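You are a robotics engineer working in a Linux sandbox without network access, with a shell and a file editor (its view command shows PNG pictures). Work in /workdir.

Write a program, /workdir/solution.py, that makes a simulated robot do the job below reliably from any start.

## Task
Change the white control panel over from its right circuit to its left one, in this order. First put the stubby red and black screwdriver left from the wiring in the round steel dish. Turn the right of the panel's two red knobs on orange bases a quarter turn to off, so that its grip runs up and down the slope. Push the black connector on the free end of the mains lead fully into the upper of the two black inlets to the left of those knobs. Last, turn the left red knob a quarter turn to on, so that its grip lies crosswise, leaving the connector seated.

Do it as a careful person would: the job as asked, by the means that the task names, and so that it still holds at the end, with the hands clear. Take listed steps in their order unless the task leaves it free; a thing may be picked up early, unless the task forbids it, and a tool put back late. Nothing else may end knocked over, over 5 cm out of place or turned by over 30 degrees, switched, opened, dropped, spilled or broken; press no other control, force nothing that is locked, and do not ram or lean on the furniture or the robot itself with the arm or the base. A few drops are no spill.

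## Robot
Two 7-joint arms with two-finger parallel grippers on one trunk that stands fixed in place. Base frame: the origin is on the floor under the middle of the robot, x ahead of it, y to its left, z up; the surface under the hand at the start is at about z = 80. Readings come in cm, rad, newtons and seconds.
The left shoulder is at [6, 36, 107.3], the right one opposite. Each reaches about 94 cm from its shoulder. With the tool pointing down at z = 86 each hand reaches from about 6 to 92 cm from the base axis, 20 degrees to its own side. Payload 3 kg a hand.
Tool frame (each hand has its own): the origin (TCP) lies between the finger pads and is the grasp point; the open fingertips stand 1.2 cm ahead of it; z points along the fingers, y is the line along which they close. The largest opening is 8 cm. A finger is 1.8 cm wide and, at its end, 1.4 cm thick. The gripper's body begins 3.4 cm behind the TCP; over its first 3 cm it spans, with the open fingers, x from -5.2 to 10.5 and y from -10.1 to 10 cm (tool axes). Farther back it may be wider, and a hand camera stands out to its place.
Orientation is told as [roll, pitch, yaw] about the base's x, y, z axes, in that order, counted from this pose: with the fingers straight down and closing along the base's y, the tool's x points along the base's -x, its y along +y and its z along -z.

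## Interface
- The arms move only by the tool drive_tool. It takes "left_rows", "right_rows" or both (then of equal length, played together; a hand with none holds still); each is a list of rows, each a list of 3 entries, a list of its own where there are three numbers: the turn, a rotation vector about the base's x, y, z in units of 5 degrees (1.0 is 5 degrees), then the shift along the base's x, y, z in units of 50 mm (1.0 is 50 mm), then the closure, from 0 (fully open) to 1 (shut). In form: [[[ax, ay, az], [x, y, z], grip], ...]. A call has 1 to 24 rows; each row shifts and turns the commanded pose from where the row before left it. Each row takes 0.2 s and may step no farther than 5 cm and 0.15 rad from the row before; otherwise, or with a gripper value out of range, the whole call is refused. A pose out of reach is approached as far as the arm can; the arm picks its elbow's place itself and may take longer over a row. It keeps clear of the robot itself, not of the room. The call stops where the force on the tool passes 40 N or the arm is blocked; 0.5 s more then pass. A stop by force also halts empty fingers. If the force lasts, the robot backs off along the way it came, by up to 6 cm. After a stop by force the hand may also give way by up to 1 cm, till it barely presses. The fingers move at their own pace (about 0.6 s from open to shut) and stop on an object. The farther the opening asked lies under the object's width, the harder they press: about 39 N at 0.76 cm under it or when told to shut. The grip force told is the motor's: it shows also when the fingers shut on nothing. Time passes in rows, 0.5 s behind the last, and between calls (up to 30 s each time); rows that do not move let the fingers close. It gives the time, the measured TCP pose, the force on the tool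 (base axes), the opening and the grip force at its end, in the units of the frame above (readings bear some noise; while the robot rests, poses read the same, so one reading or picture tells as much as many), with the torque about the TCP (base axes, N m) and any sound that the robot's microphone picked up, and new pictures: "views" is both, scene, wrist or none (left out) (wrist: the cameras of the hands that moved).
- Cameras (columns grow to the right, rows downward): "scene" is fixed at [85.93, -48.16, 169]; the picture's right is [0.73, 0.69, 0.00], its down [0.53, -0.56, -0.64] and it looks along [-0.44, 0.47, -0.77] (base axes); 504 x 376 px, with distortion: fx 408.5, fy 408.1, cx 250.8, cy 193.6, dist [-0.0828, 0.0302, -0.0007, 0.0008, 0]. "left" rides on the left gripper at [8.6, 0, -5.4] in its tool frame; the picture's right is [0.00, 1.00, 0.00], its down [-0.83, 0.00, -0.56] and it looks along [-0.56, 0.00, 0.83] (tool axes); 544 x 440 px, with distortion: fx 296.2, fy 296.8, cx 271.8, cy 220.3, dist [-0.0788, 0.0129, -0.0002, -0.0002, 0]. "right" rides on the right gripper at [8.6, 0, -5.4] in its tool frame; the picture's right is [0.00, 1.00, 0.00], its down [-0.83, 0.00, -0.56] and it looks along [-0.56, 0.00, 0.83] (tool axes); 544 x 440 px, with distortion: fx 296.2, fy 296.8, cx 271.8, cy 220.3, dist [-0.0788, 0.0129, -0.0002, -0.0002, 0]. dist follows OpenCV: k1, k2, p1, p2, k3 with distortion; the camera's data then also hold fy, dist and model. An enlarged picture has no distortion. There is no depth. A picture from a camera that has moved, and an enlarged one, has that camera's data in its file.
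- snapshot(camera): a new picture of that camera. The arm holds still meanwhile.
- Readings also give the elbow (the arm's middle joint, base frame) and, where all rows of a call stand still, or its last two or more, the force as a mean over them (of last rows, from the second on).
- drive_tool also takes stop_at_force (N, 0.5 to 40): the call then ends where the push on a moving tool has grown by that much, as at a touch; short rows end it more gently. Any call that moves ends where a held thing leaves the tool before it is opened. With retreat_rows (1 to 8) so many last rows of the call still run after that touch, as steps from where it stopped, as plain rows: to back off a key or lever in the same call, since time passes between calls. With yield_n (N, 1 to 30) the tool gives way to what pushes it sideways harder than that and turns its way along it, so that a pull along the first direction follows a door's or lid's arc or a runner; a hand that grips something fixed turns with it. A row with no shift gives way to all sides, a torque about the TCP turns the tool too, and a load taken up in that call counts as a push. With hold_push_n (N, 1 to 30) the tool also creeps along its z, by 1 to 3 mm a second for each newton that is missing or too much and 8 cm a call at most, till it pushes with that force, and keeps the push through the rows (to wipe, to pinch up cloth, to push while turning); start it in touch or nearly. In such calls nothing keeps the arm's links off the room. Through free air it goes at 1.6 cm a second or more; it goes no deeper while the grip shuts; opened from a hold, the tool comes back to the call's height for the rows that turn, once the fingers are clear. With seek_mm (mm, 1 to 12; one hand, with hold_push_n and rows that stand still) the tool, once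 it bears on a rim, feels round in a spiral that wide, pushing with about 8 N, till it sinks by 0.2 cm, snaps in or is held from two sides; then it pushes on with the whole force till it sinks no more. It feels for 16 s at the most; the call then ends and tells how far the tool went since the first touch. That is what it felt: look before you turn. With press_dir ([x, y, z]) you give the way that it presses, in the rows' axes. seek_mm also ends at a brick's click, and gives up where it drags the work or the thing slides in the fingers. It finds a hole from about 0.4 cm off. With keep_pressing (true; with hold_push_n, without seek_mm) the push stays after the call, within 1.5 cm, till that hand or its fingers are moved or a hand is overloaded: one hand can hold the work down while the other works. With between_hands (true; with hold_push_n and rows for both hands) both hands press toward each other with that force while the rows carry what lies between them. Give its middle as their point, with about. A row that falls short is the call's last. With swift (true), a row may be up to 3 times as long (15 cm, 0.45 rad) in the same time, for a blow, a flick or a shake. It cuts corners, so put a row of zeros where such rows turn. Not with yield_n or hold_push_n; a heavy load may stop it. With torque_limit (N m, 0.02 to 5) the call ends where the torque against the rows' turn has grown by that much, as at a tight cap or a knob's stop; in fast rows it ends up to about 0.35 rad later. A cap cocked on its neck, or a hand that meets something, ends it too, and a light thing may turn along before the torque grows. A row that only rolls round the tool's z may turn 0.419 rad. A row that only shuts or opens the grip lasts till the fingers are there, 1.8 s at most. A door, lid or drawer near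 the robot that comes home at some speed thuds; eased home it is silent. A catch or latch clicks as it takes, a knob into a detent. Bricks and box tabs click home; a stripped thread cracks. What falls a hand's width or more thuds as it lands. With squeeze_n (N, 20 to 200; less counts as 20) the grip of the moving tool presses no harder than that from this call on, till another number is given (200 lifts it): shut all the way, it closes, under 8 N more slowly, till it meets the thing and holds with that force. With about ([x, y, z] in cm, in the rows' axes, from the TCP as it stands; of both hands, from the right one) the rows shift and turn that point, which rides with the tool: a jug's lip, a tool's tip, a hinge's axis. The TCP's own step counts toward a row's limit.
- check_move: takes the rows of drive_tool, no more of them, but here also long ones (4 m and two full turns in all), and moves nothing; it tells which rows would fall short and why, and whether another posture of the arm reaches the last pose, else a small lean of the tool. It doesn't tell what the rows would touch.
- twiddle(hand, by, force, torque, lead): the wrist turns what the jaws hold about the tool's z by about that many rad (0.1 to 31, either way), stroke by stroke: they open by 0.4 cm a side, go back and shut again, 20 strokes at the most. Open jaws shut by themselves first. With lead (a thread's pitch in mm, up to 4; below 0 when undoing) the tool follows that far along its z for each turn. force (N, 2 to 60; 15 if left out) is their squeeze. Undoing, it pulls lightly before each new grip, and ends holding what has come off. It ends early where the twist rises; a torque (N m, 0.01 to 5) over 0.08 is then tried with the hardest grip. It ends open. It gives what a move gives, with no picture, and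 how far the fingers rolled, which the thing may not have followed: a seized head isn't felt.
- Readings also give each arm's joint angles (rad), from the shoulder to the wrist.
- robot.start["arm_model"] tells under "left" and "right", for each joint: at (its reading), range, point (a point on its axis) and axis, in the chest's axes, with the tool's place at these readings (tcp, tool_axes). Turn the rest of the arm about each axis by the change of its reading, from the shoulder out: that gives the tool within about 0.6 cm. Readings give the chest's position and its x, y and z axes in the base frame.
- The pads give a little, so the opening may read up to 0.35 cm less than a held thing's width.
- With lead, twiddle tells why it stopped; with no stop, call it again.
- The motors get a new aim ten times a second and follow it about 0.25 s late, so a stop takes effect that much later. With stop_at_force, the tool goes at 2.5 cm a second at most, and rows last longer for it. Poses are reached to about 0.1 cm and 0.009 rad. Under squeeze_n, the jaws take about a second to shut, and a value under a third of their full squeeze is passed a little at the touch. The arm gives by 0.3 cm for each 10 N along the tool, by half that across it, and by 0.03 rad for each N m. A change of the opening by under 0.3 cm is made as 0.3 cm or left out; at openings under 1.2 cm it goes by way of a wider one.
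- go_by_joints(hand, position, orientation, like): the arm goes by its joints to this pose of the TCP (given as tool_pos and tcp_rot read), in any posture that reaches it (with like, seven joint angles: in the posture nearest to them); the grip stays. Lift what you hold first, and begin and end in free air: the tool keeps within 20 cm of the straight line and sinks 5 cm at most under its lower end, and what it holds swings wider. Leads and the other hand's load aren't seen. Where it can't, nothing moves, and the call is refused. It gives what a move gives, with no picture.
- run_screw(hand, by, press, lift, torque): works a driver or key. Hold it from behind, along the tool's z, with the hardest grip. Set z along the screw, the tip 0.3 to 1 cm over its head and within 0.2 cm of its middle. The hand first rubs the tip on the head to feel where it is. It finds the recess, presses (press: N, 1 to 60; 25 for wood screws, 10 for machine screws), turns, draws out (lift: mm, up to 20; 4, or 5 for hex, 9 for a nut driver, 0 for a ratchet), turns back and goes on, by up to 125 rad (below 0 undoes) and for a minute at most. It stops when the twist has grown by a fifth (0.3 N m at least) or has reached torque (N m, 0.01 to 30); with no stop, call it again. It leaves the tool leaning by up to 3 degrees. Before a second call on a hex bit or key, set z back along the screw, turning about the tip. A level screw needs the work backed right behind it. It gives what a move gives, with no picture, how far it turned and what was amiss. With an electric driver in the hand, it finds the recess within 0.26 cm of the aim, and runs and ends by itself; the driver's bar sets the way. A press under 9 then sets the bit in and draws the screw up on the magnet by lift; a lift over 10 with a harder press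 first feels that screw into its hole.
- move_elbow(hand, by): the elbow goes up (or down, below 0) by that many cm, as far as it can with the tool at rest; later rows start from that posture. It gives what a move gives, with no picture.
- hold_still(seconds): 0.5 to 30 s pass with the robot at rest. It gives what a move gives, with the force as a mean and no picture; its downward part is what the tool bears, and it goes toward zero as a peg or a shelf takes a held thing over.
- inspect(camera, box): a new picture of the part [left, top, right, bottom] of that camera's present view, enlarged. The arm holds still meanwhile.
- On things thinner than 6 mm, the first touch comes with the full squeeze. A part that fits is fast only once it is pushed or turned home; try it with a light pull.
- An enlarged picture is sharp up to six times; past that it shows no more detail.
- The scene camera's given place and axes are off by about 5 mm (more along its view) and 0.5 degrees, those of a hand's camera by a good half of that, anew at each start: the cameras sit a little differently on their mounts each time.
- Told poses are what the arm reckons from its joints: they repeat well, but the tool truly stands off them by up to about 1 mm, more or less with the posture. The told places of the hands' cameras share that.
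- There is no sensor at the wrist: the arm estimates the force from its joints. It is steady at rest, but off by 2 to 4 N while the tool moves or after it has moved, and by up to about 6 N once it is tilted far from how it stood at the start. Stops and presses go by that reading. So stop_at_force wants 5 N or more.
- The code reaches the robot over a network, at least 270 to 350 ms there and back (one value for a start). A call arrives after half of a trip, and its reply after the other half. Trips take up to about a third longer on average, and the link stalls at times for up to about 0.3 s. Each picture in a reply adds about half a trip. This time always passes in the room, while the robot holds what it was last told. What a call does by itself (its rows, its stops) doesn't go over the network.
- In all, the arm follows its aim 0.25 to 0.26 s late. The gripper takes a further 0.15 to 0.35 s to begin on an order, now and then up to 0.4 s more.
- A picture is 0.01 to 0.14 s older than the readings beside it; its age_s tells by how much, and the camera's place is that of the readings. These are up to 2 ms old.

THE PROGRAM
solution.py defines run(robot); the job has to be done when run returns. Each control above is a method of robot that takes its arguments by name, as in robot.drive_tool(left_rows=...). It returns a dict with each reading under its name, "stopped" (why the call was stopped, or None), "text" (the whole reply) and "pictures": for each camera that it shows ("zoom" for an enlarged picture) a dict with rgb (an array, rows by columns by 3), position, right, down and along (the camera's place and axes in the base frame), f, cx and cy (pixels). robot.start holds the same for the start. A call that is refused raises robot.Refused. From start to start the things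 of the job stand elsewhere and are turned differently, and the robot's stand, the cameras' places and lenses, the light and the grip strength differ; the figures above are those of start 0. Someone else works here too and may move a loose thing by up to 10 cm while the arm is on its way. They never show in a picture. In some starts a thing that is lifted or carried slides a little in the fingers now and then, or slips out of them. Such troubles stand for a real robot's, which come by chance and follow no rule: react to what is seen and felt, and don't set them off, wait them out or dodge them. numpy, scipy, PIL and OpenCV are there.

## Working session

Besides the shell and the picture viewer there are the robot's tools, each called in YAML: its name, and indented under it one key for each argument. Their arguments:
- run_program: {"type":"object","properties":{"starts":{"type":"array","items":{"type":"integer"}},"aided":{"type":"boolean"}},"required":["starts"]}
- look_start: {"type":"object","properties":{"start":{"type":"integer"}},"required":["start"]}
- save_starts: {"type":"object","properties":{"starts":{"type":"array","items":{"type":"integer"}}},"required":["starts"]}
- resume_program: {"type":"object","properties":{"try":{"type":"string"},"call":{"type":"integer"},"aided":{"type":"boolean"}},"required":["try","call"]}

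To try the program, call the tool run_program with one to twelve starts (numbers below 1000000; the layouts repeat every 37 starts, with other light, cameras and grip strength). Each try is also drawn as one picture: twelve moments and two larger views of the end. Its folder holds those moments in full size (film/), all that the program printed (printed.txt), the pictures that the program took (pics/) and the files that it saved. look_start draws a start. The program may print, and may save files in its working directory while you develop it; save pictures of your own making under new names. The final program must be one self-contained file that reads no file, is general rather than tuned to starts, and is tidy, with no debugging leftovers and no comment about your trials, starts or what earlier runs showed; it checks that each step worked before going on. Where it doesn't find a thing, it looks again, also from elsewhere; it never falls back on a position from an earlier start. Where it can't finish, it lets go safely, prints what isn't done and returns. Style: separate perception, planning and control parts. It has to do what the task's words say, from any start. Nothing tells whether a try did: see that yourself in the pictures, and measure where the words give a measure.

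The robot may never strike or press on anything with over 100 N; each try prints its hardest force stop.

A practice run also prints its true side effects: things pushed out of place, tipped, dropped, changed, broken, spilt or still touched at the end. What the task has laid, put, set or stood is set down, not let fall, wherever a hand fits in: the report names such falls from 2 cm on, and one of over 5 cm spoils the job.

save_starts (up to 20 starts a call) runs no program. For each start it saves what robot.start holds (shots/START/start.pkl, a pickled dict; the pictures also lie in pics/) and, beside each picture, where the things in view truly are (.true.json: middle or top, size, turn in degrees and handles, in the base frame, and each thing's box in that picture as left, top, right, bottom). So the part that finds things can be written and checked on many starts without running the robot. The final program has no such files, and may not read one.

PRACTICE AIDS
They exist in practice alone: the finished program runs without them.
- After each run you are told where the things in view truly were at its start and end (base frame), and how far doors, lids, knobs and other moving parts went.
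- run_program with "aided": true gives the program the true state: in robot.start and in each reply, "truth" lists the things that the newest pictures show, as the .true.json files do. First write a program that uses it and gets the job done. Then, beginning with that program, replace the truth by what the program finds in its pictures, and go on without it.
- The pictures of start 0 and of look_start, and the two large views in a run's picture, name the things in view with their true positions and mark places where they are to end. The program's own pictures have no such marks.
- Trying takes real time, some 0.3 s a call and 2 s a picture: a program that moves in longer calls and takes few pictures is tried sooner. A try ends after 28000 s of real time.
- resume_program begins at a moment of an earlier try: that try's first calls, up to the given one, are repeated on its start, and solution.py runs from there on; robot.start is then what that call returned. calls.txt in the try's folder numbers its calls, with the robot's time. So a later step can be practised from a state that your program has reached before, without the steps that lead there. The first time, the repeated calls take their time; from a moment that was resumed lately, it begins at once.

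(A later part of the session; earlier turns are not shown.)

```bash
cd /workdir && ls && wc -l src/*.py && cat runs/027_start57/log.txt | cut -c1-220 | head -150
```

```text
__pycache__
build.sh
dev
pics
runs
shots
solution.py
src
src_bak1
src_bak2
start0
summ.py
viz
  116 src/a_geometry.py
   93 src/b_models.py
  227 src/c_vision.py
  134 src/d_finders.py
  137 src/e_planning.py
  196 src/f_paths.py
  239 src/g_control.py
  341 src/h_job.py
 1483 total
[  0   0.0]     find_panel [ 77.4   -0.77 100.64] h0.6 p-0.0 top[-0.  0.  1.] [[(0.9, 117), (0.89, 117)]] 
[  1   2.5] look go_by l  [ 37.27  16.81 114.68] F [ 0.3 -3.6  2.6] T0.56 w 8.0    
[  2   2.5]     find_mount [ 8.44  0.15 -5.21] h90.1 p0.1 top[-0.56  0.    0.83] [[(0.9, 232)]] 
[  2   2.5]     find_screwdriver [31.3  12.02 81.66] h-149.1 p-0.1 top[0. 0. 1.] [[(1.0, 33), (1.0, 33)]] {'centre': [31.3, 12.0, 81.6], 'yaw': -148.0, 'tilt': 0} err [-0.    0.02  0.06]
[  2   2.5]     find_dish [ 34.79 -13.63  80.  ] h0.0 p-0.0 top[0. 0. 1.] [] {'centre': [34.7, -13.8, 82.1], 'yaw': 157.0, 'tilt': 0} err [ 0.09  0.17 -2.1 ]
[  2   2.5]     find_connector [47.77 29.48 81.11] h90.2 p0.0 top[0. 0. 1.] [[(0.96, 28), (0.96, 27)]] {'centre': [47.8, 29.4, 81.0], 'yaw': 0.0, 'tilt': 90} err [-0.03  0.08  0.11]
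[  3   9.3] look go_by r  [ 37.63 -23.21 114.69] F [0.9 0.9 0.5] T0.22 w 8.0    
[  4   9.3]     find_mount [ 8.59 -0.37 -5.51] h90.0 p0.0 top[-0.56  0.    0.83] [[(0.77, 228)]] 
[  5  16.3] approach go_by l  [ 33.95  57.08 124.06] F [ 1.5 -3.5  1.8] T0.55 w 8.0    
[  6  18.6] approach go_by r  [ 33.58  13.4  101.91] F [1.5 0.6 0.5] T0.26 w 8.0    
[  7  20.3] approach drive r  [ 33.58  13.41 101.91] F [1.4 0.8 0.5] T0.27 w 4.99    
[  8  22.2] approach drive r  [33.66 13.37 89.89] F [-0.2  0.2  2.2] T0.23 w 4.99    
[  9  22.2]     find_screwdriver [31.29 12.11 81.74] h-148.4 p1.0 top[-0.01 -0.01  1.  ] [[(0.96, 96), (0.96, 95)]] {'centre': [31.3, 12.0, 81.6], 'yaw': -148.0, 'tilt': 0} err [-0.01  0.11  0.14]
[ 10  25.0] stow_screwdriver drive r  [33.62 13.6  85.91] F [ 0.6 -0.6 -0.1] T0.18 w 4.99    
[ 11  27.9] stow_screwdriver drive r stop_at_force=9 [33.63 13.49 83.63] F [-1.  -0.7  2.6] T0.24 w 4.99 STOP stopped in row 10 (right hand): the force on the tool changed by as mu   
[ 11  27.9] >>> Setback: the right fingers met something on their way in
[ 12  29.3] persist drive r  [33.65 13.53 83.79] F [-0.4 -0.1  5.5] T0.23 w 6.5    
[ 13  31.1] persist drive r  [33.6  13.43 89.64] F [ 1.   1.  -1.3] T0.29 w 6.5    
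[ 14  33.9] persist go_by r  [ 33.95 -57.02 124.  ] F [1.6 1.1 0.1] T0.14 w 6.5    
[ 15  36.7] look go_by r  [ 38.82 -13.56 108.72] F [0.7 1.2 1.4] T0.33 w 6.5    
[ 16  38.3] look drive r  [ 38.84 -13.59 108.72] F [0.9 1.1 1.4] T0.28 w 8.0    
[ 17  38.3]     find_screwdriver None [[(0.61, 38), (0.58, 38)]] {'centre': [32.0, 18.5, 81.6], 'yaw': -158.0, 'tilt': 22}
[ 17  38.3]     find_dish [ 35.05 -13.81  80.  ] h0.0 p-0.0 top[0. 0. 1.] [] {'centre': [34.7, -13.8, 82.1], 'yaw': 157.0, 'tilt': 0} err [ 0.35 -0.01 -2.1 ]
[ 17  38.3]     screwdriver_is_in False [] {'centre': [32.0, 18.5, 81.6], 'yaw': -158.0, 'tilt': 22}
[ 18  43.0] look go_by r  [ 37.27  16.83 114.73] F [0.8 0.4 0.4] T0.38 w 8.0    
[ 19  43.0]     find_screwdriver [32.25 18.59 81.66] h-155.4 p0.1 top[-0. -0.  1.] [[(1.0, 33), (1.0, 33)]] {'centre': [32.0, 18.5, 81.6], 'yaw': -158.0, 'tilt': 22} err [0.25 0.09 0.06]
[ 20  52.9] approach go_by r  [ 34.69  19.72 101.89] F [2.4 0.1 0.5] T0.22 w 8.0    
[ 21  54.5] approach drive r  [ 34.67  19.72 101.91] F [1.9 0.1 0.7] T0.19 w 4.99    
[ 22  56.3] approach drive r  [34.66 19.73 89.94] F [2.  0.8 2.7] T0.23 w 4.99    
[ 23  56.3]     find_screwdriver [31.88 18.53 81.69] h-155.7 p0.4 top[-0.01 -0.    1.  ] [[(0.91, 79), (0.9, 79)]] {'centre': [32.0, 18.5, 81.6], 'yaw': -158.0, 'tilt': 22} err [-0.12  0.03  0.09]
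[ 24  59.1] stow_screwdriver drive r  [34.31 19.66 85.85] F [ 1.3 -1.7  3.4] T0.25 w 4.99    
[ 25  62.8] stow_screwdriver drive r stop_at_force=9 [34.37 19.56 81.98] F [0.2 0.3 0.7] T0.17 w 4.99    
[ 26  65.0] stow_screwdriver drive r  [34.37 19.55 81.99] F [0.2 0.4 0.5] T0.16 w 3.52    
[ 27  66.7] stow_screwdriver drive r  [34.28 19.63 86.27] F [1.3 1.6 1.2] T0.13 w 0.19 STOP stopped in row 5 (right hand): the held thing left the tool; the comma   
[ 27  66.7] >>> Setback: what the right hand held slipped out
[ 28  68.1] persist drive r  [34.28 19.64 86.27] F [1.5 1.7 1.4] T0.15 w 0.0    
[ 29  69.9] persist drive r  [34.28 19.64 86.27] F [1.6 1.6 1.5] T0.15 w 1.5    
[ 30  71.7] persist drive r  [34.31 19.58 92.23] F [ 0.5  0.  -1. ] T0.17 w 1.5    
[ 31  75.3] persist go_by r  [ 33.97 -57.04 124.  ] F [1.7 0.9 0.3] T0.19 w 1.5    
[ 32  78.0] look go_by r  [ 39.1  -13.67 108.67] F [0.6 1.2 1.9] T0.24 w 1.5    
[ 33  80.2] look drive r  [ 39.08 -13.8  108.68] F [1.  0.9 1.3] T0.12 w 8.0    
[ 34  80.2]     find_screwdriver [32.2  18.14 81.66] h-161.4 p0.2 top[-0. -0.  1.] [[(0.88, 34), (0.85, 33)]] {'centre': [32.1, 18.2, 81.6], 'yaw': -164.0, 'tilt': 0} err [ 0.1  -0.06  0.06]
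[ 34  80.2]     find_dish [ 35.1  -13.78  80.  ] h0.0 p-0.0 top[0. 0. 1.] [] {'centre': [34.7, -13.8, 82.1], 'yaw': 157.0, 'tilt': 0} err [ 0.4   0.02 -2.1 ]
[ 34  80.2]     screwdriver_is_in False [] {'centre': [32.1, 18.2, 81.6], 'yaw': -164.0, 'tilt': 0}
[ 35  87.2] approach go_by r  [ 34.75  19.   101.88] F [2.8 0.4 0.3] T0.08 w 8.0    
[ 36  88.8] approach drive r  [ 34.72  18.97 101.89] F [2.3 0.3 0.3] T0.07 w 4.99    
[ 37  90.7] approach drive r  [34.7  18.99 90.01] F [0.8 0.  2.4] T0.19 w 4.99    
[ 38  90.7]     find_screwdriver [32.14 18.35 81.73] h-163.9 p1.1 top[-0.02 -0.01  1.  ] [[(0.91, 95), (0.91, 95)]] {'centre': [32.1, 18.2, 81.6], 'yaw': -164.0, 'tilt': 0} err [0.04 0.15 0.13]
[ 39  93.0] stow_screwdriver drive r  [34.68 19.05 85.92] F [0.8 0.2 1.8] T0.20 w 4.99    
[ 40  96.6] stow_screwdriver drive r stop_at_force=9 [34.71 19.11 81.86] F [1.3 1.2 1.6] T0.29 w 4.99    
[ 41  98.8] stow_screwdriver drive r  [34.72 19.1  81.85] F [1.1 1.1 1.9] T0.31 w 3.49    
[ 42 101.0] stow_screwdriver drive r  [34.76 19.08 87.94] F [ 1.7  0.5 -1.9] T0.27 w 3.49    
[ 43 104.4] lay_in_dish drive r  [ 37.57 -12.91  87.91] F [1.2 0.3 0.2] T0.23 w 3.49    
[ 44 105.5] lay_in_dish drive r  [ 37.57 -12.87  87.89] F [1.4 0.  0.2] T0.25 w 3.49    
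[ 45 105.5]     find_dish [ 34.71 -13.76  80.  ] h0.0 p-0.0 top[0. 0. 1.] [] {'centre': [34.7, -13.8, 82.1], 'yaw': 157.0, 'tilt': 0} err [ 0.01  0.04 -2.1 ]
[ 46 108.2] lay_in_dish drive r  [ 37.34 -12.95  86.85] F [ 1.3 -0.5  0.9] T0.16 w 3.49    
[ 47 111.9] lay_in_dish drive r stop_at_force=8 [ 37.18 -12.91  83.22] F [0.5 1.  3.2] T0.12 w 3.49 STOP stopped in row 14 (right hand): the force on the tool changed by as mu   
[ 48 113.5] lay_in_dish drive r  [ 37.18 -12.91  83.22] F [0.9 0.7 2.4] T0.12 w 4.99    
[ 49 116.3] lay_in_dish drive r  [ 37.16 -13.02  97.25] F [ 1.   0.9 -0.2] T0.12 w 4.99    
[ 50 118.8] look go_by r  [ 38.72 -13.79 108.74] F [ 0.4  1.2 -0.7] T0.08 w 4.99    
[ 51 120.4] look drive r  [ 38.74 -13.78 108.71] F [ 0.5  1.  -0.3] T0.07 w 8.0    
[ 52 120.4]     find_screwdriver [ 34.76 -13.75  81.67] h-160.5 p0.2 top[-0. -0.  1.] [[(0.97, 38), (0.95, 38)]] {'centre': [34.5, -13.9, 83.0], 'yaw': -161.0, 'tilt': 0} err [ 0.26  0.15 -1.33]
[ 52 120.4]     find_dish [ 34.96 -13.77  80.  ] h0.0 p-0.0 top[0. 0. 1.] [] {'centre': [34.7, -13.8, 82.1], 'yaw': 157.0, 'tilt': 0} err [ 0.26  0.03 -2.1 ]
[ 52 120.4]     screwdriver_is_in True [] {'centre': [34.5, -13.9, 83.0], 'yaw': -161.0, 'tilt': 0}
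[ 53 125.8] turn_knob go_by r  [ 61.36 -18.6  112.  ] F [1.1 0.5 0.3] T0.27 w 8.0    
[ 54 127.4] turn_knob drive r  [ 61.35 -18.57 111.99] F [ 1.7 -0.2  0.4] T0.25 w 1.86    
[ 55 127.4]     find_panel [ 76.43   0.4  100.46] h0.8 p-0.0 top[-0.  0.  1.] [[(0.79, 306), (0.78, 305)]] {'centre': [77.4, 0.1, 99.6], 'yaw': -90.0, 'tilt': 44} err [-0.24  0.31  0.1 ]
[ 56 127.4]     refine_panel [ 76.32   0.37 100.55] h0.7 p0.0 top[0. 0. 1.] [[(0.8, 472)]] {'centre': [77.4, 0.1, 99.6], 'yaw': -90.0, 'tilt': 44} err [-0.35  0.28  0.19]
[ 56 127.4]     knob_angle 90.09978 [] 
[ 57 131.1] turn_knob drive r  [ 67.18 -17.33 106.29] F [ 0.  -1.3  1.4] T0.18 w 1.86    
[ 58 131.1]     find_panel [ 76.35   0.27 100.49] h0.9 p0.0 top[0. 0. 1.] [[(0.73, 308), (0.73, 308)]] {'centre': [77.4, 0.1, 99.6], 'yaw': -90.0, 'tilt': 44} err [-0.32  0.18  0.14]
[ 59 131.1]     refine_panel [ 76.28   0.3  100.53] h0.9 p0.0 top[0. 0. 1.] [[(0.81, 448)]] {'centre': [77.4, 0.1, 99.6], 'yaw': -90.0, 'tilt': 44} err [-0.39  0.21  0.17]
[ 60 135.1] turn_knob drive r  [ 70.92 -17.51 103.4 ] F [-0.7 -0.4  0. ] T0.22 w 1.86    
[ 61 137.5] turn_knob drive r stop_at_force=8 [ 72.73 -17.34 101.69] F [0.8 0.1 0.9] T0.20 w 1.86    
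[ 62 139.1] turn_knob drive r  [ 72.71 -17.34 101.69] F [-0.4 -0.1  1.3] T0.20 w 1.44    
[ 63 142.8] turn_knob drive r torque_limit=1.2 [ 72.77 -17.64 101.79] F [-5.5  0.6 -2.3] T0.84 w 1.41  ['heard: click'] ('HEARD', 'click') 
[ 64 145.5] turn_knob drive r  [ 72.79 -17.66 101.84] F [2.4 0.1 0.7] T0.23 w 1.89    
[ 65 146.9] turn_knob drive r  [ 70.89 -18.07 103.99] F [ 0.7  0.5 -0.6] T0.28 w 1.89    
[ 66 149.2] turn_knob drive r  [ 61.92 -19.66 113.47] F [ 1.9  0.2 -0.6] T0.25 w 1.89    
[ 67 149.2]     find_panel [ 76.39   0.29 100.23] h0.8 p0.0 top[0. 0. 1.] [[(0.92, 391), (0.92, 391)]] {'centre': [77.4, 0.1, 99.6], 'yaw': -90.0, 'tilt': 44} err [-0.28  0.2  -0.13]
[ 68 149.2]     refine_panel [ 76.27   0.25 100.42] h0.8 p0.0 top[0. 0. 1.] [[(0.75, 534)]] {'centre': [77.4, 0.1, 99.6], 'yaw': -90.0, 'tilt': 44} err [-0.4   0.16  0.07]
[ 68 149.2]     knob_angle -0.55300903 [] 
[ 69 155.8] study_connector go_by r  [ 33.99 -57.02 123.99] F [0.5 0.4 1. ] T0.28 w 1.89    
[ 70 158.9] study_connector go_by l  [ 47.71  34.05 100.89] F [ 4.4 -2.   1.7] T0.39 w 8.0    
[ 71 160.6] study_connector drive l  [ 47.72  34.04 100.87] F [ 4.4 -2.   1.8] T0.39 w 4.61    
[ 72 162.4] study_connector drive l  [47.8  34.07 88.9 ] F [ 1.8 -2.1  0.4] T0.24 w 4.61    
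[ 73 162.4]     find_connector [47.81 29.5  81.15] h90.2 p-0.3 top[-0.   -0.01  1.  ] [[(0.86, 65), (0.86, 65)]] {'centre': [47.8, 29.4, 81.0], 'yaw': 0.0, 'tilt': 90} err [0.01 0.1  0.15]
[ 74 162.4]     find_lying_connector [47.82 29.44 81.14] h90.3 p0.0 top[-0.  0.  1.] [[(0.94, 286), (0.74, 285)]] {'centre': [47.8, 29.4, 81.0], 'yaw': 0.0, 'tilt': 90} err [0.02 0.04 0.14]
[ 75 167.5] study_connector drive l  [ 47.71  34.02 100.85] F [ 2.2 -1.4 -1.6] T0.23 w 4.61    
[ 76 170.7] approach go_by l  [ 47.79  34.04 100.88] F [ 1.3 -2.2 -0.5] T0.22 w 4.61    
[ 77 172.5] approach drive l  [47.79 34.01 88.85] F [ 2.7 -1.6  2.3] T0.26 w 4.61    
[ 78 172.5]     find_connector [47.82 29.48 81.11] h90.2 p-0.4 top[-0.   -0.01  1.  ] [[(0.88, 65), (0.88, 65)]] {'centre': [47.8, 29.4, 81.0], 'yaw': 0.0, 'tilt': 90} err [0.02 0.08 0.11]
[ 79 175.2] pick_connector drive l  [47.82 32.4  85.3 ] F [ 2.  -2.4 -0.2] T0.30 w 4.61    
[ 80 178.8] pick_connector drive l stop_at_force=9 [47.83 30.7  81.63] F [ 0.5 -2.3  0. ] T0.24 w 4.61    
[ 81 181.0] pick_connector drive l  [47.81 30.7  81.62] F [ 0.8 -2.4 -0.8] T0.21 w 2.72    
[ 82 183.2] pick_connector drive l  [47.82 30.7  87.61] F [ 2.4 -1.9 -1.1] T0.23 w 2.72    
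[ 83 186.1] pick_connector drive l  [50.98 11.16 99.11] F [ 1.4 -1.9  0.5] T0.35 w 2.72    
[ 84 189.2] hand_over go_by r  [ 57.32  -2.58 108.1 ] F [ 0.   1.7 -0.4] T0.17 w 1.89    
[ 85 190.8] hand_over drive r  [ 57.3   -2.58 108.12] F [0.1 1.4 0.5] T0.16 w 4.8    
[ 86 190.8]     find_held_connector [50.31 10.04 99.03] h55.2 p19.7 top[0.19 0.28 0.94] [[(0.89, 123)]] {'centre': [50.2, 10.1, 98.9], 'yaw': -35.0, 'tilt': 70} err [ 0.11 -0.06  0.13]
[ 87 194.0] hand_over drive r  [ 48.54  -0.04 102.34] F [ 2.3 -0.2 -0.4] T0.20 w 4.8    
[ 88 195.6] hand_over drive r  [ 49.3    5.66 100.49] F [0.7 0.6 0.8] T0.28 w 4.8    
[ 89 199.2] hand_over drive r stop_at_force=9 [49.92  9.41 99.41] F [ 2.6 -2.3 -1.2] T0.37 w 4.8    
[ 90 201.1] hand_over drive r  [49.84  9.39 99.35] F [ 2.2 -2.2 -0.3] T0.40 w 1.95    
[ 91 202.5] hand_over drive l  [51.01 11.25 99.09] F [ 1.5 -0.9  1. ] T0.22 w 4.22    
[ 92 204.5] hand_over drive l  [ 54.62  16.45 105.5 ] F [-0.2 -5.  -0.5] T0.37 w 4.22    
[ 93 206.2] hand_over drive l  [ 52.66  19.38 112.4 ] F [ 1.8 -2.6  0.3] T0.27 w 4.22    
[ 94 209.7] hand_over go_by l  [ 33.95  57.07 124.01] F [ 0.9 -3.1  0.2] T0.65 w 4.22    
[ 95 213.2] insert drive r  [ 71.36   7.21 105.43] F [ 0.5 -1.2  0.5] T0.16 w 1.95    
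[ 96 213.2]     find_held_connector [ 71.77   7.44 104.97] h1.4 p45.3 top[0.71 0.   0.7 ] [[(0.69, 111)]] {'centre': [72.1, 7.3, 104.7], 'yaw': -89.0, 'tilt': 44} err [-0.33  0.14  0.27]
[ 97 216.6] insert drive r  [ 71.64  -0.02 105.4 ] F [ 3.3  1.2 -0.9] T0.32 w 1.95    
[ 98 216.6]     find_panel [ 76.7    0.02 100.26] h0.4 p-0.0 top[-0.  0.  1.] [[(0.78, 281), (0.78, 281)]] {'centre': [77.4, 0.1, 99.6], 'yaw': -90.0, 'tilt': 44} err [ 0.03 -0.08 -0.09]
[ 99 216.6]     refine_panel [ 76.67   0.02 100.36] h0.6 p0.0 top[0. 0. 1.] [[(0.79, 282)]] {'centre': [77.4, 0.1, 99.6], 'yaw': -90.0, 'tilt': 44} err [ 0.   -0.07  0.01]
[100 219.8] insert drive r  [ 73.6   -0.17 103.62] F [ 0.7  0.2 -0.7] T0.31 w 1.95    
[101 220.8] insert drive r  [ 73.61  -0.2  103.59] F [0.7 0.5 0. ] T0.27 w 1.95    
[102 222.5] insert drive r stop_at_force=12 [ 73.74  -0.21 103.41] F [ 0.2 -0.5 -0.4] T0.22 w 1.95 STOP stopped in row 4 (right hand): the force on the tool changed by as muc   
[103 230.7] insert drive r hold_push_n=18 seek_mm=5 [ 74.26  -0.1  102.82] F [ 4.8  0.6 -3.7] T0.22 w 1.95 STOP stopped in row 3 (right hand): it sank and bears again, or is held fro ['the right tool went since the first
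[104 232.3] insert drive r  [ 72.06  -0.1  105.16] F [ 1.3  0.2 -0.1] T0.29 w 1.95    
[105 234.5] insert drive r  [ 71.96   6.74 105.26] F [ 1.4  0.7 -2.1] T0.36 w 1.95    
[106 234.5]     find_held_connector [ 72.31   6.97 104.84] h1.3 p45.9 top[0.72 0.   0.7 ] [[(0.68, 111)]] {'centre': [72.6, 6.9, 104.5], 'yaw': -89.0, 'tilt': 43} err [-0.29  0.07  0.34]
[107 237.6] insert drive r  [ 72.    -0.16 105.2 ] F [ 1.  -0.1 -0.2] T0.21 w 1.95    
[108 237.6]     find_panel [ 76.68   0.06 100.27] h0.4 p-0.0 top[-0.  0.  1.] [[(0.78, 291), (0.78, 291)]] {'centre': [77.4, 0.1, 99.6], 'yaw': -90.0, 'tilt': 44} err [ 0.01 -0.04 -0.09]
[109 237.6]     refine_panel [ 76.64   0.08 100.36] h0.6 p-0.0 top[-0.  0.  1.] [[(0.8, 286)]] {'centre': [77.4, 0.1, 99.6], 'yaw': -90.0, 'tilt': 44} err [-0.03 -0.01  0.01]
[110 240.9] insert drive r  [ 73.52  -0.22 103.64] F [ 1.1 -1.4 -0.7] T0.17 w 1.95    
[111 241.9] insert drive r  [ 73.74  -0.12 103.41] F [ 1.8 -1.3  0.5] T0.27 w 1.95    
[112 243.4] insert drive r stop_at_force=12 [ 73.79  -0.11 103.45] F [ 0.8 -0.6 -1.2] T0.10 w 1.95 STOP stopped in row 4 (right hand): the force on the tool changed by as muc   
[113 257.1] insert drive r hold_push_n=18 seek_mm=5 [ 74.84   0.02 102.3 ] F [-2.3 -0.9  0.8] T0.14 w 1.95 STOP stopped in row 3 (right hand): it sank and bears again, or is held fro ['the right tool went since the first
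[114 258.5] press_home drive r  [ 74.84   0.02 102.3 ] F [-6.7 -1.4  3.9] T0.15 w 1.95    
[115 259.9] press_home drive r  [ 74.84   0.02 102.3 ] F [-10.4  -1.7   6.8] T0.14 w 1.95    
[116 261.3] press_home drive r  [ 74.84   0.02 102.29] F [-10.5  -1.7   8.2] T0.14 w 1.95    
[117 262.7] press_home drive r  [ 74.84   0.02 102.29] F [-13.9  -1.8  11.3] T0.13 w 1.95    
[118 264.1] press_home drive r  [ 74.84   0.02 102.29] F [-17.4  -2.1  14.3] T0.13 w 1.95    
[119 265.6] press_home drive r  [ 74.85   0.02 102.28] F [-21.1  -2.4  17.2] T0.14 w 1.95    
[120 267.0] press_home drive r  [ 74.85   0.02 102.28] F [-21.2  -2.4  18.7] T0.13 w 1.95    
[121 268.4] press_home drive r  [ 74.9   -0.01 102.19] F [-24.2  -2.3  21.2] T0.26 w 1.95  ['heard: snap'] ('HEARD', 'snap') 
[122 269.4] press_home drive r  [ 74.91  -0.01 102.19] F [-2.7 -2.6  0.6] T0.39 w 1.95    
[123 271.5] press_home drive r  [ 74.9   -0.02 102.19] F [ 1.  -0.6  1.1] T0.13 w 3.46    
[124 274.2] press_home drive r  [ 67.55  -5.07 110.01] F [1.7 0.3 1.1] T0.28 w 3.46    
[125 278.3] look go_by r  [ 34.1  -56.98 124.  ] F [1.2 0.7 1.4] T0.07 w 3.46    
[126 282.2] look go_by r  [ 73.22 -11.01 114.48] F [2.3 0.  1.2] T0.24 w 3.46    
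[127 284.0] look drive r  [ 73.22 -11.02 114.48] F [2.3 0.1 1.4] T0.25 w 8.0    
[128 284.0]     find_panel [ 76.86   0.22 100.34] h0.3 p-0.0 top[-0.  0.  1.] [[(0.92, 402), (0.91, 404)]] {'centre': [77.4, 0.1, 99.6], 'yaw': -90.0, 'tilt': 44} err [ 0.19  0.12 -0.02]
[129 284.0]     refine_panel [ 76.91   0.33 100.31] h0.1 p-0.0 top[-0.  0.  1.] [[(0.82, 439)]] {'centre': [77.4, 0.1, 99.6], 'yaw': -90.0, 'tilt': 44} err [ 0.24  0.24 -0.05]
[129 284.0]     find_plugged_connector [ 75.69   0.33 101.61] h0.3 p45.6 top[ 0.71 -0.    0.7 ] [[(0.92, 79), (0.92, 79)]] {'centre': [75.5, 0.1, 101.5], 'yaw': -90.0, 'tilt': 44} err [0.19 0.23 0.11] standoff 0.13
[130 288.9] turn_knob drive r  [ 71.22 -14.01 121.48] F [1.3 0.9 1. ] T0.11 w 8.0    
[131 292.7] turn_knob go_by r  [ 34.06 -56.98 124.02] F [ 0.5 -0.7  0.5] T0.05 w 8.0    
[132 296.3] turn_knob go_by r  [ 62.19 -11.07 113.08] F [ 0.9 -2.   0.3] T0.27 w 8.0    
[133 298.1] turn_knob drive r  [ 62.18 -11.07 113.06] F [ 1.  -2.   0.4] T0.27 w 1.79    
[134 298.1]     find_panel [ 76.46   0.27 100.26] h0.8 p-0.0 top[-0.  0.  1.] [[(0.95, 419), (0.95, 419)]] {'centre': [77.4, 0.1, 99.6], 'yaw': -90.0, 'tilt': 44} err [-0.21  0.18 -0.09]
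[135 298.1]     refine_panel [ 76.38   0.28 100.35] h0.8 p-0.0 top[-0.  0.  1.] [[(0.8, 645)]] {'centre': [77.4, 0.1, 99.6], 'yaw': -90.0, 'tilt': 44} err [-0.29  0.19 -0.01]
```

```bash
cd /workdir && for s in 56 61 62; do echo == $s; grep -n "press_home\|STOP" runs/027_start$s/log.txt | cut -c1-200 | tail -22; done; cat build.sh
```

```text
== 56
18:[ 13  30.5] stow_screwdriver drive l  [40.81 -2.4  87.92] F [-0.1  0.  -0.9] T0.22 w 0.0 STOP stopped in row 7 (left hand): the held thing left the tool; the comman   
44:[ 36  81.2] lay_in_dish drive l stop_at_force=8 [ 27.53 -19.98  83.55] F [-0.5 -0.4  0.1] T0.30 w 3.1 STOP stopped in row 13 (left hand): the force on the tool changed by as muc   
102:[ 90 190.3] insert drive r stop_at_force=12 [ 73.83  -0.16 103.28] F [-1.   3.1  0. ] T0.57 w 1.95 STOP stopped in row 4 (right hand): the force on the tool changed by as muc   
103:[ 91 195.1] insert drive r hold_push_n=18 seek_mm=5 [ 74.9   -0.07 102.17] F [-4.8  1.9  1.3] T0.49 w 1.95 STOP stopped in row 3 (right hand): it sank and bears again, or is held fro ['the right t
104:[ 92 196.5] press_home drive r  [ 74.9   -0.05 102.17] F [-6.4  0.4  3.8] T0.51 w 1.95    
105:[ 93 197.9] press_home drive r  [ 74.9   -0.05 102.16] F [-9.5  0.3  6.8] T0.51 w 1.95    
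106:[ 94 199.3] press_home drive r  [ 74.9   -0.05 102.16] F [-12.2   0.1   8.3] T0.49 w 1.95    
107:[ 95 200.7] press_home drive r  [ 74.91  -0.04 102.16] F [-16.4  -1.7  11.2] T0.52 w 1.95    
108:[ 96 202.1] press_home drive r  [ 74.91  -0.04 102.15] F [-19.3  -2.2  14.3] T0.53 w 1.95    
109:[ 97 203.5] press_home drive r  [ 74.91  -0.04 102.14] F [-20.3  -1.5  17.2] T0.53 w 1.95    
110:[ 98 204.9] press_home drive r  [ 74.91  -0.04 102.12] F [-22.9  -1.8  20.3] T0.56 w 1.95    
111:[ 99 206.3] press_home drive r  [ 74.98  -0.11 102.04] F [-27.   -4.1  22.3] T0.62 w 1.95  ['heard: snap'] ('HEARD', 'snap') 
112:[100 207.3] press_home drive r  [ 74.98  -0.11 102.04] F [-5.9  0.1  1.5] T0.53 w 1.95    
113:[101 209.8] press_home drive r  [ 74.97  -0.12 102.05] F [-0.8  2.2  0.5] T0.63 w 3.43    
114:[102 212.2] press_home drive r  [ 67.41  -5.02 109.79] F [-0.5  2.6  0.9] T0.60 w 3.43    
133:[119 247.2] turn_knob drive r  [ 72.85  -9.51 101.79] F [-0.2  2.7 -0.8] T0.74 w 1.39 STOP stopped in row 1 (right hand): the force on the tool passed its limit  ['stops so far: 1, the hardest at 
== 61
23:[ 18  46.5] lay_in_dish drive l stop_at_force=8 [ 25.67 -27.16  83.27] F [ 0.7 -0.5  1.1] T0.36 w 3.51 STOP stopped in row 14 (left hand): the force on the tool changed by as muc   
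82:[ 73 162.8] insert drive r stop_at_force=12 [ 73.89  -5.18 103.28] F [ 0.9 -0.9 -1. ] T0.43 w 1.95 STOP stopped in row 4 (right hand): the force on the tool changed by as muc   
83:[ 74 168.2] insert drive r hold_push_n=18 seek_mm=5 [ 74.97  -5.08 102.22] F [-0.7  0.8  1.2] T0.30 w 1.95 STOP stopped in row 3 (right hand): it sank and bears again, or is held fro ['the right to
84:[ 75 169.7] press_home drive r  [ 74.97  -5.06 102.22] F [-5.4 -1.4  4.7] T0.32 w 1.95    
85:[ 76 171.1] press_home drive r  [ 74.98  -5.06 102.22] F [-7.  -0.8  6.2] T0.33 w 1.95    
86:[ 77 172.6] press_home drive r  [ 74.98  -5.05 102.22] F [-13.8  -2.6   9.4] T0.36 w 1.95    
87:[ 78 174.0] press_home drive r  [ 74.99  -5.06 102.21] F [-15.8  -1.3  12.6] T0.37 w 1.95    
88:[ 79 175.5] press_home drive r  [ 74.99  -5.06 102.21] F [-16.5  -1.1  14.2] T0.36 w 1.95    
89:[ 80 176.9] press_home drive r  [ 75.    -5.07 102.2 ] F [-22.2  -1.6  17.4] T0.38 w 1.95    
90:[ 81 178.4] press_home drive r  [ 75.01  -5.08 102.09] F [-19.5  -1.7  19.4] T0.60 w 1.95  ['heard: snap'] ('HEARD', 'snap') 
91:[ 82 179.5] press_home drive r  [ 75.01  -5.08 102.1 ] F [-0.8 -0.8  2.4] T0.47 w 1.95    
92:[ 83 181.6] press_home drive r  [ 75.    -5.09 102.12] F [ 3.2 -0.9  1.7] T0.60 w 3.45    
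93:[ 84 184.1] press_home drive r  [ 67.54 -10.26 109.69] F [ 2.3  1.8 -1.1] T0.19 w 3.45    
112:[101 218.9] turn_knob drive r  [ 72.74 -14.54 101.8 ] F [ 1.6  0.4 -1. ] T0.38 w 1.35 STOP stopped in row 1 (right hand): the force on the tool passed its limit  ['stops so far: 1, the hardest at 
== 62
23:[ 18  43.5] lay_in_dish drive l stop_at_force=8 [ 34.65 -21.75  83.37] F [-0.5  0.3  1.8] T0.26 w 3.47 STOP stopped in row 14 (left hand): the force on the tool changed by as muc   
83:[ 74 158.6] press_home drive r  [ 79.9    4.93 102.22] F [-6.2 -0.8  7. ] T0.31 w 1.94    
84:[ 75 160.0] press_home drive r  [ 79.92   4.95 102.21] F [-11.4  -2.6   9.5] T0.32 w 1.94    
85:[ 76 161.4] press_home drive r  [ 79.92   4.94 102.21] F [-13.1  -1.4  10.9] T0.32 w 1.94    
86:[ 77 162.8] press_home drive r  [ 79.93   4.94 102.2 ] F [-15.7  -1.5  13.6] T0.33 w 1.94    
87:[ 78 164.2] press_home drive r  [ 79.94   4.94 102.2 ] F [-20.6  -2.1  16.6] T0.35 w 1.94    
88:[ 79 165.7] press_home drive r  [ 79.94   4.94 102.19] F [-21.   -2.4  17.8] T0.34 w 1.94    
89:[ 80 167.1] press_home drive r  [ 79.97   4.93 102.08] F [-21.8   0.   18.7] T0.42 w 1.92  ['heard: snap'] ('HEARD', 'snap') 
90:[ 81 168.1] press_home drive r  [ 79.97   4.93 102.08] F [-5.4 -1.   5.7] T0.26 w 1.92    
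91:[ 82 170.2] press_home drive r  [ 79.97   4.93 102.08] F [ 0.7 -1.3  1.5] T0.28 w 3.43    
92:[ 83 172.6] press_home drive r  [ 72.63  -0.44 109.54] F [ 2.1 -1.1  0.5] T0.35 w 3.43    
111:[100 207.9] turn_knob drive r  [ 77.83  -4.47 101.9 ] F [ 0.1 -1.   0.7] T0.49 w 1.35 STOP stopped in row 1 (right hand): the force on the tool passed its limit  ['stops so far: 1, the hardest at 
#!/bin/bash
# ./build.sh dev|final
cd /workdir
cat src/[a-y]_*.py > solution.py
if [ "$1" = dev ]; then
python - <<'P' >> solution.py
import re
names=re.findall(r'^def (\w+)\(',open('/workdir/src/d_finders.py').read(),re.M)
print('\nWATCHED =',[n for n in names if n not in ('within','before','lying_ways','ring_scores')])
P
cat dev/tail.py >> solution.py
fi
python -m py_compile solution.py && wc -l solution.py
```

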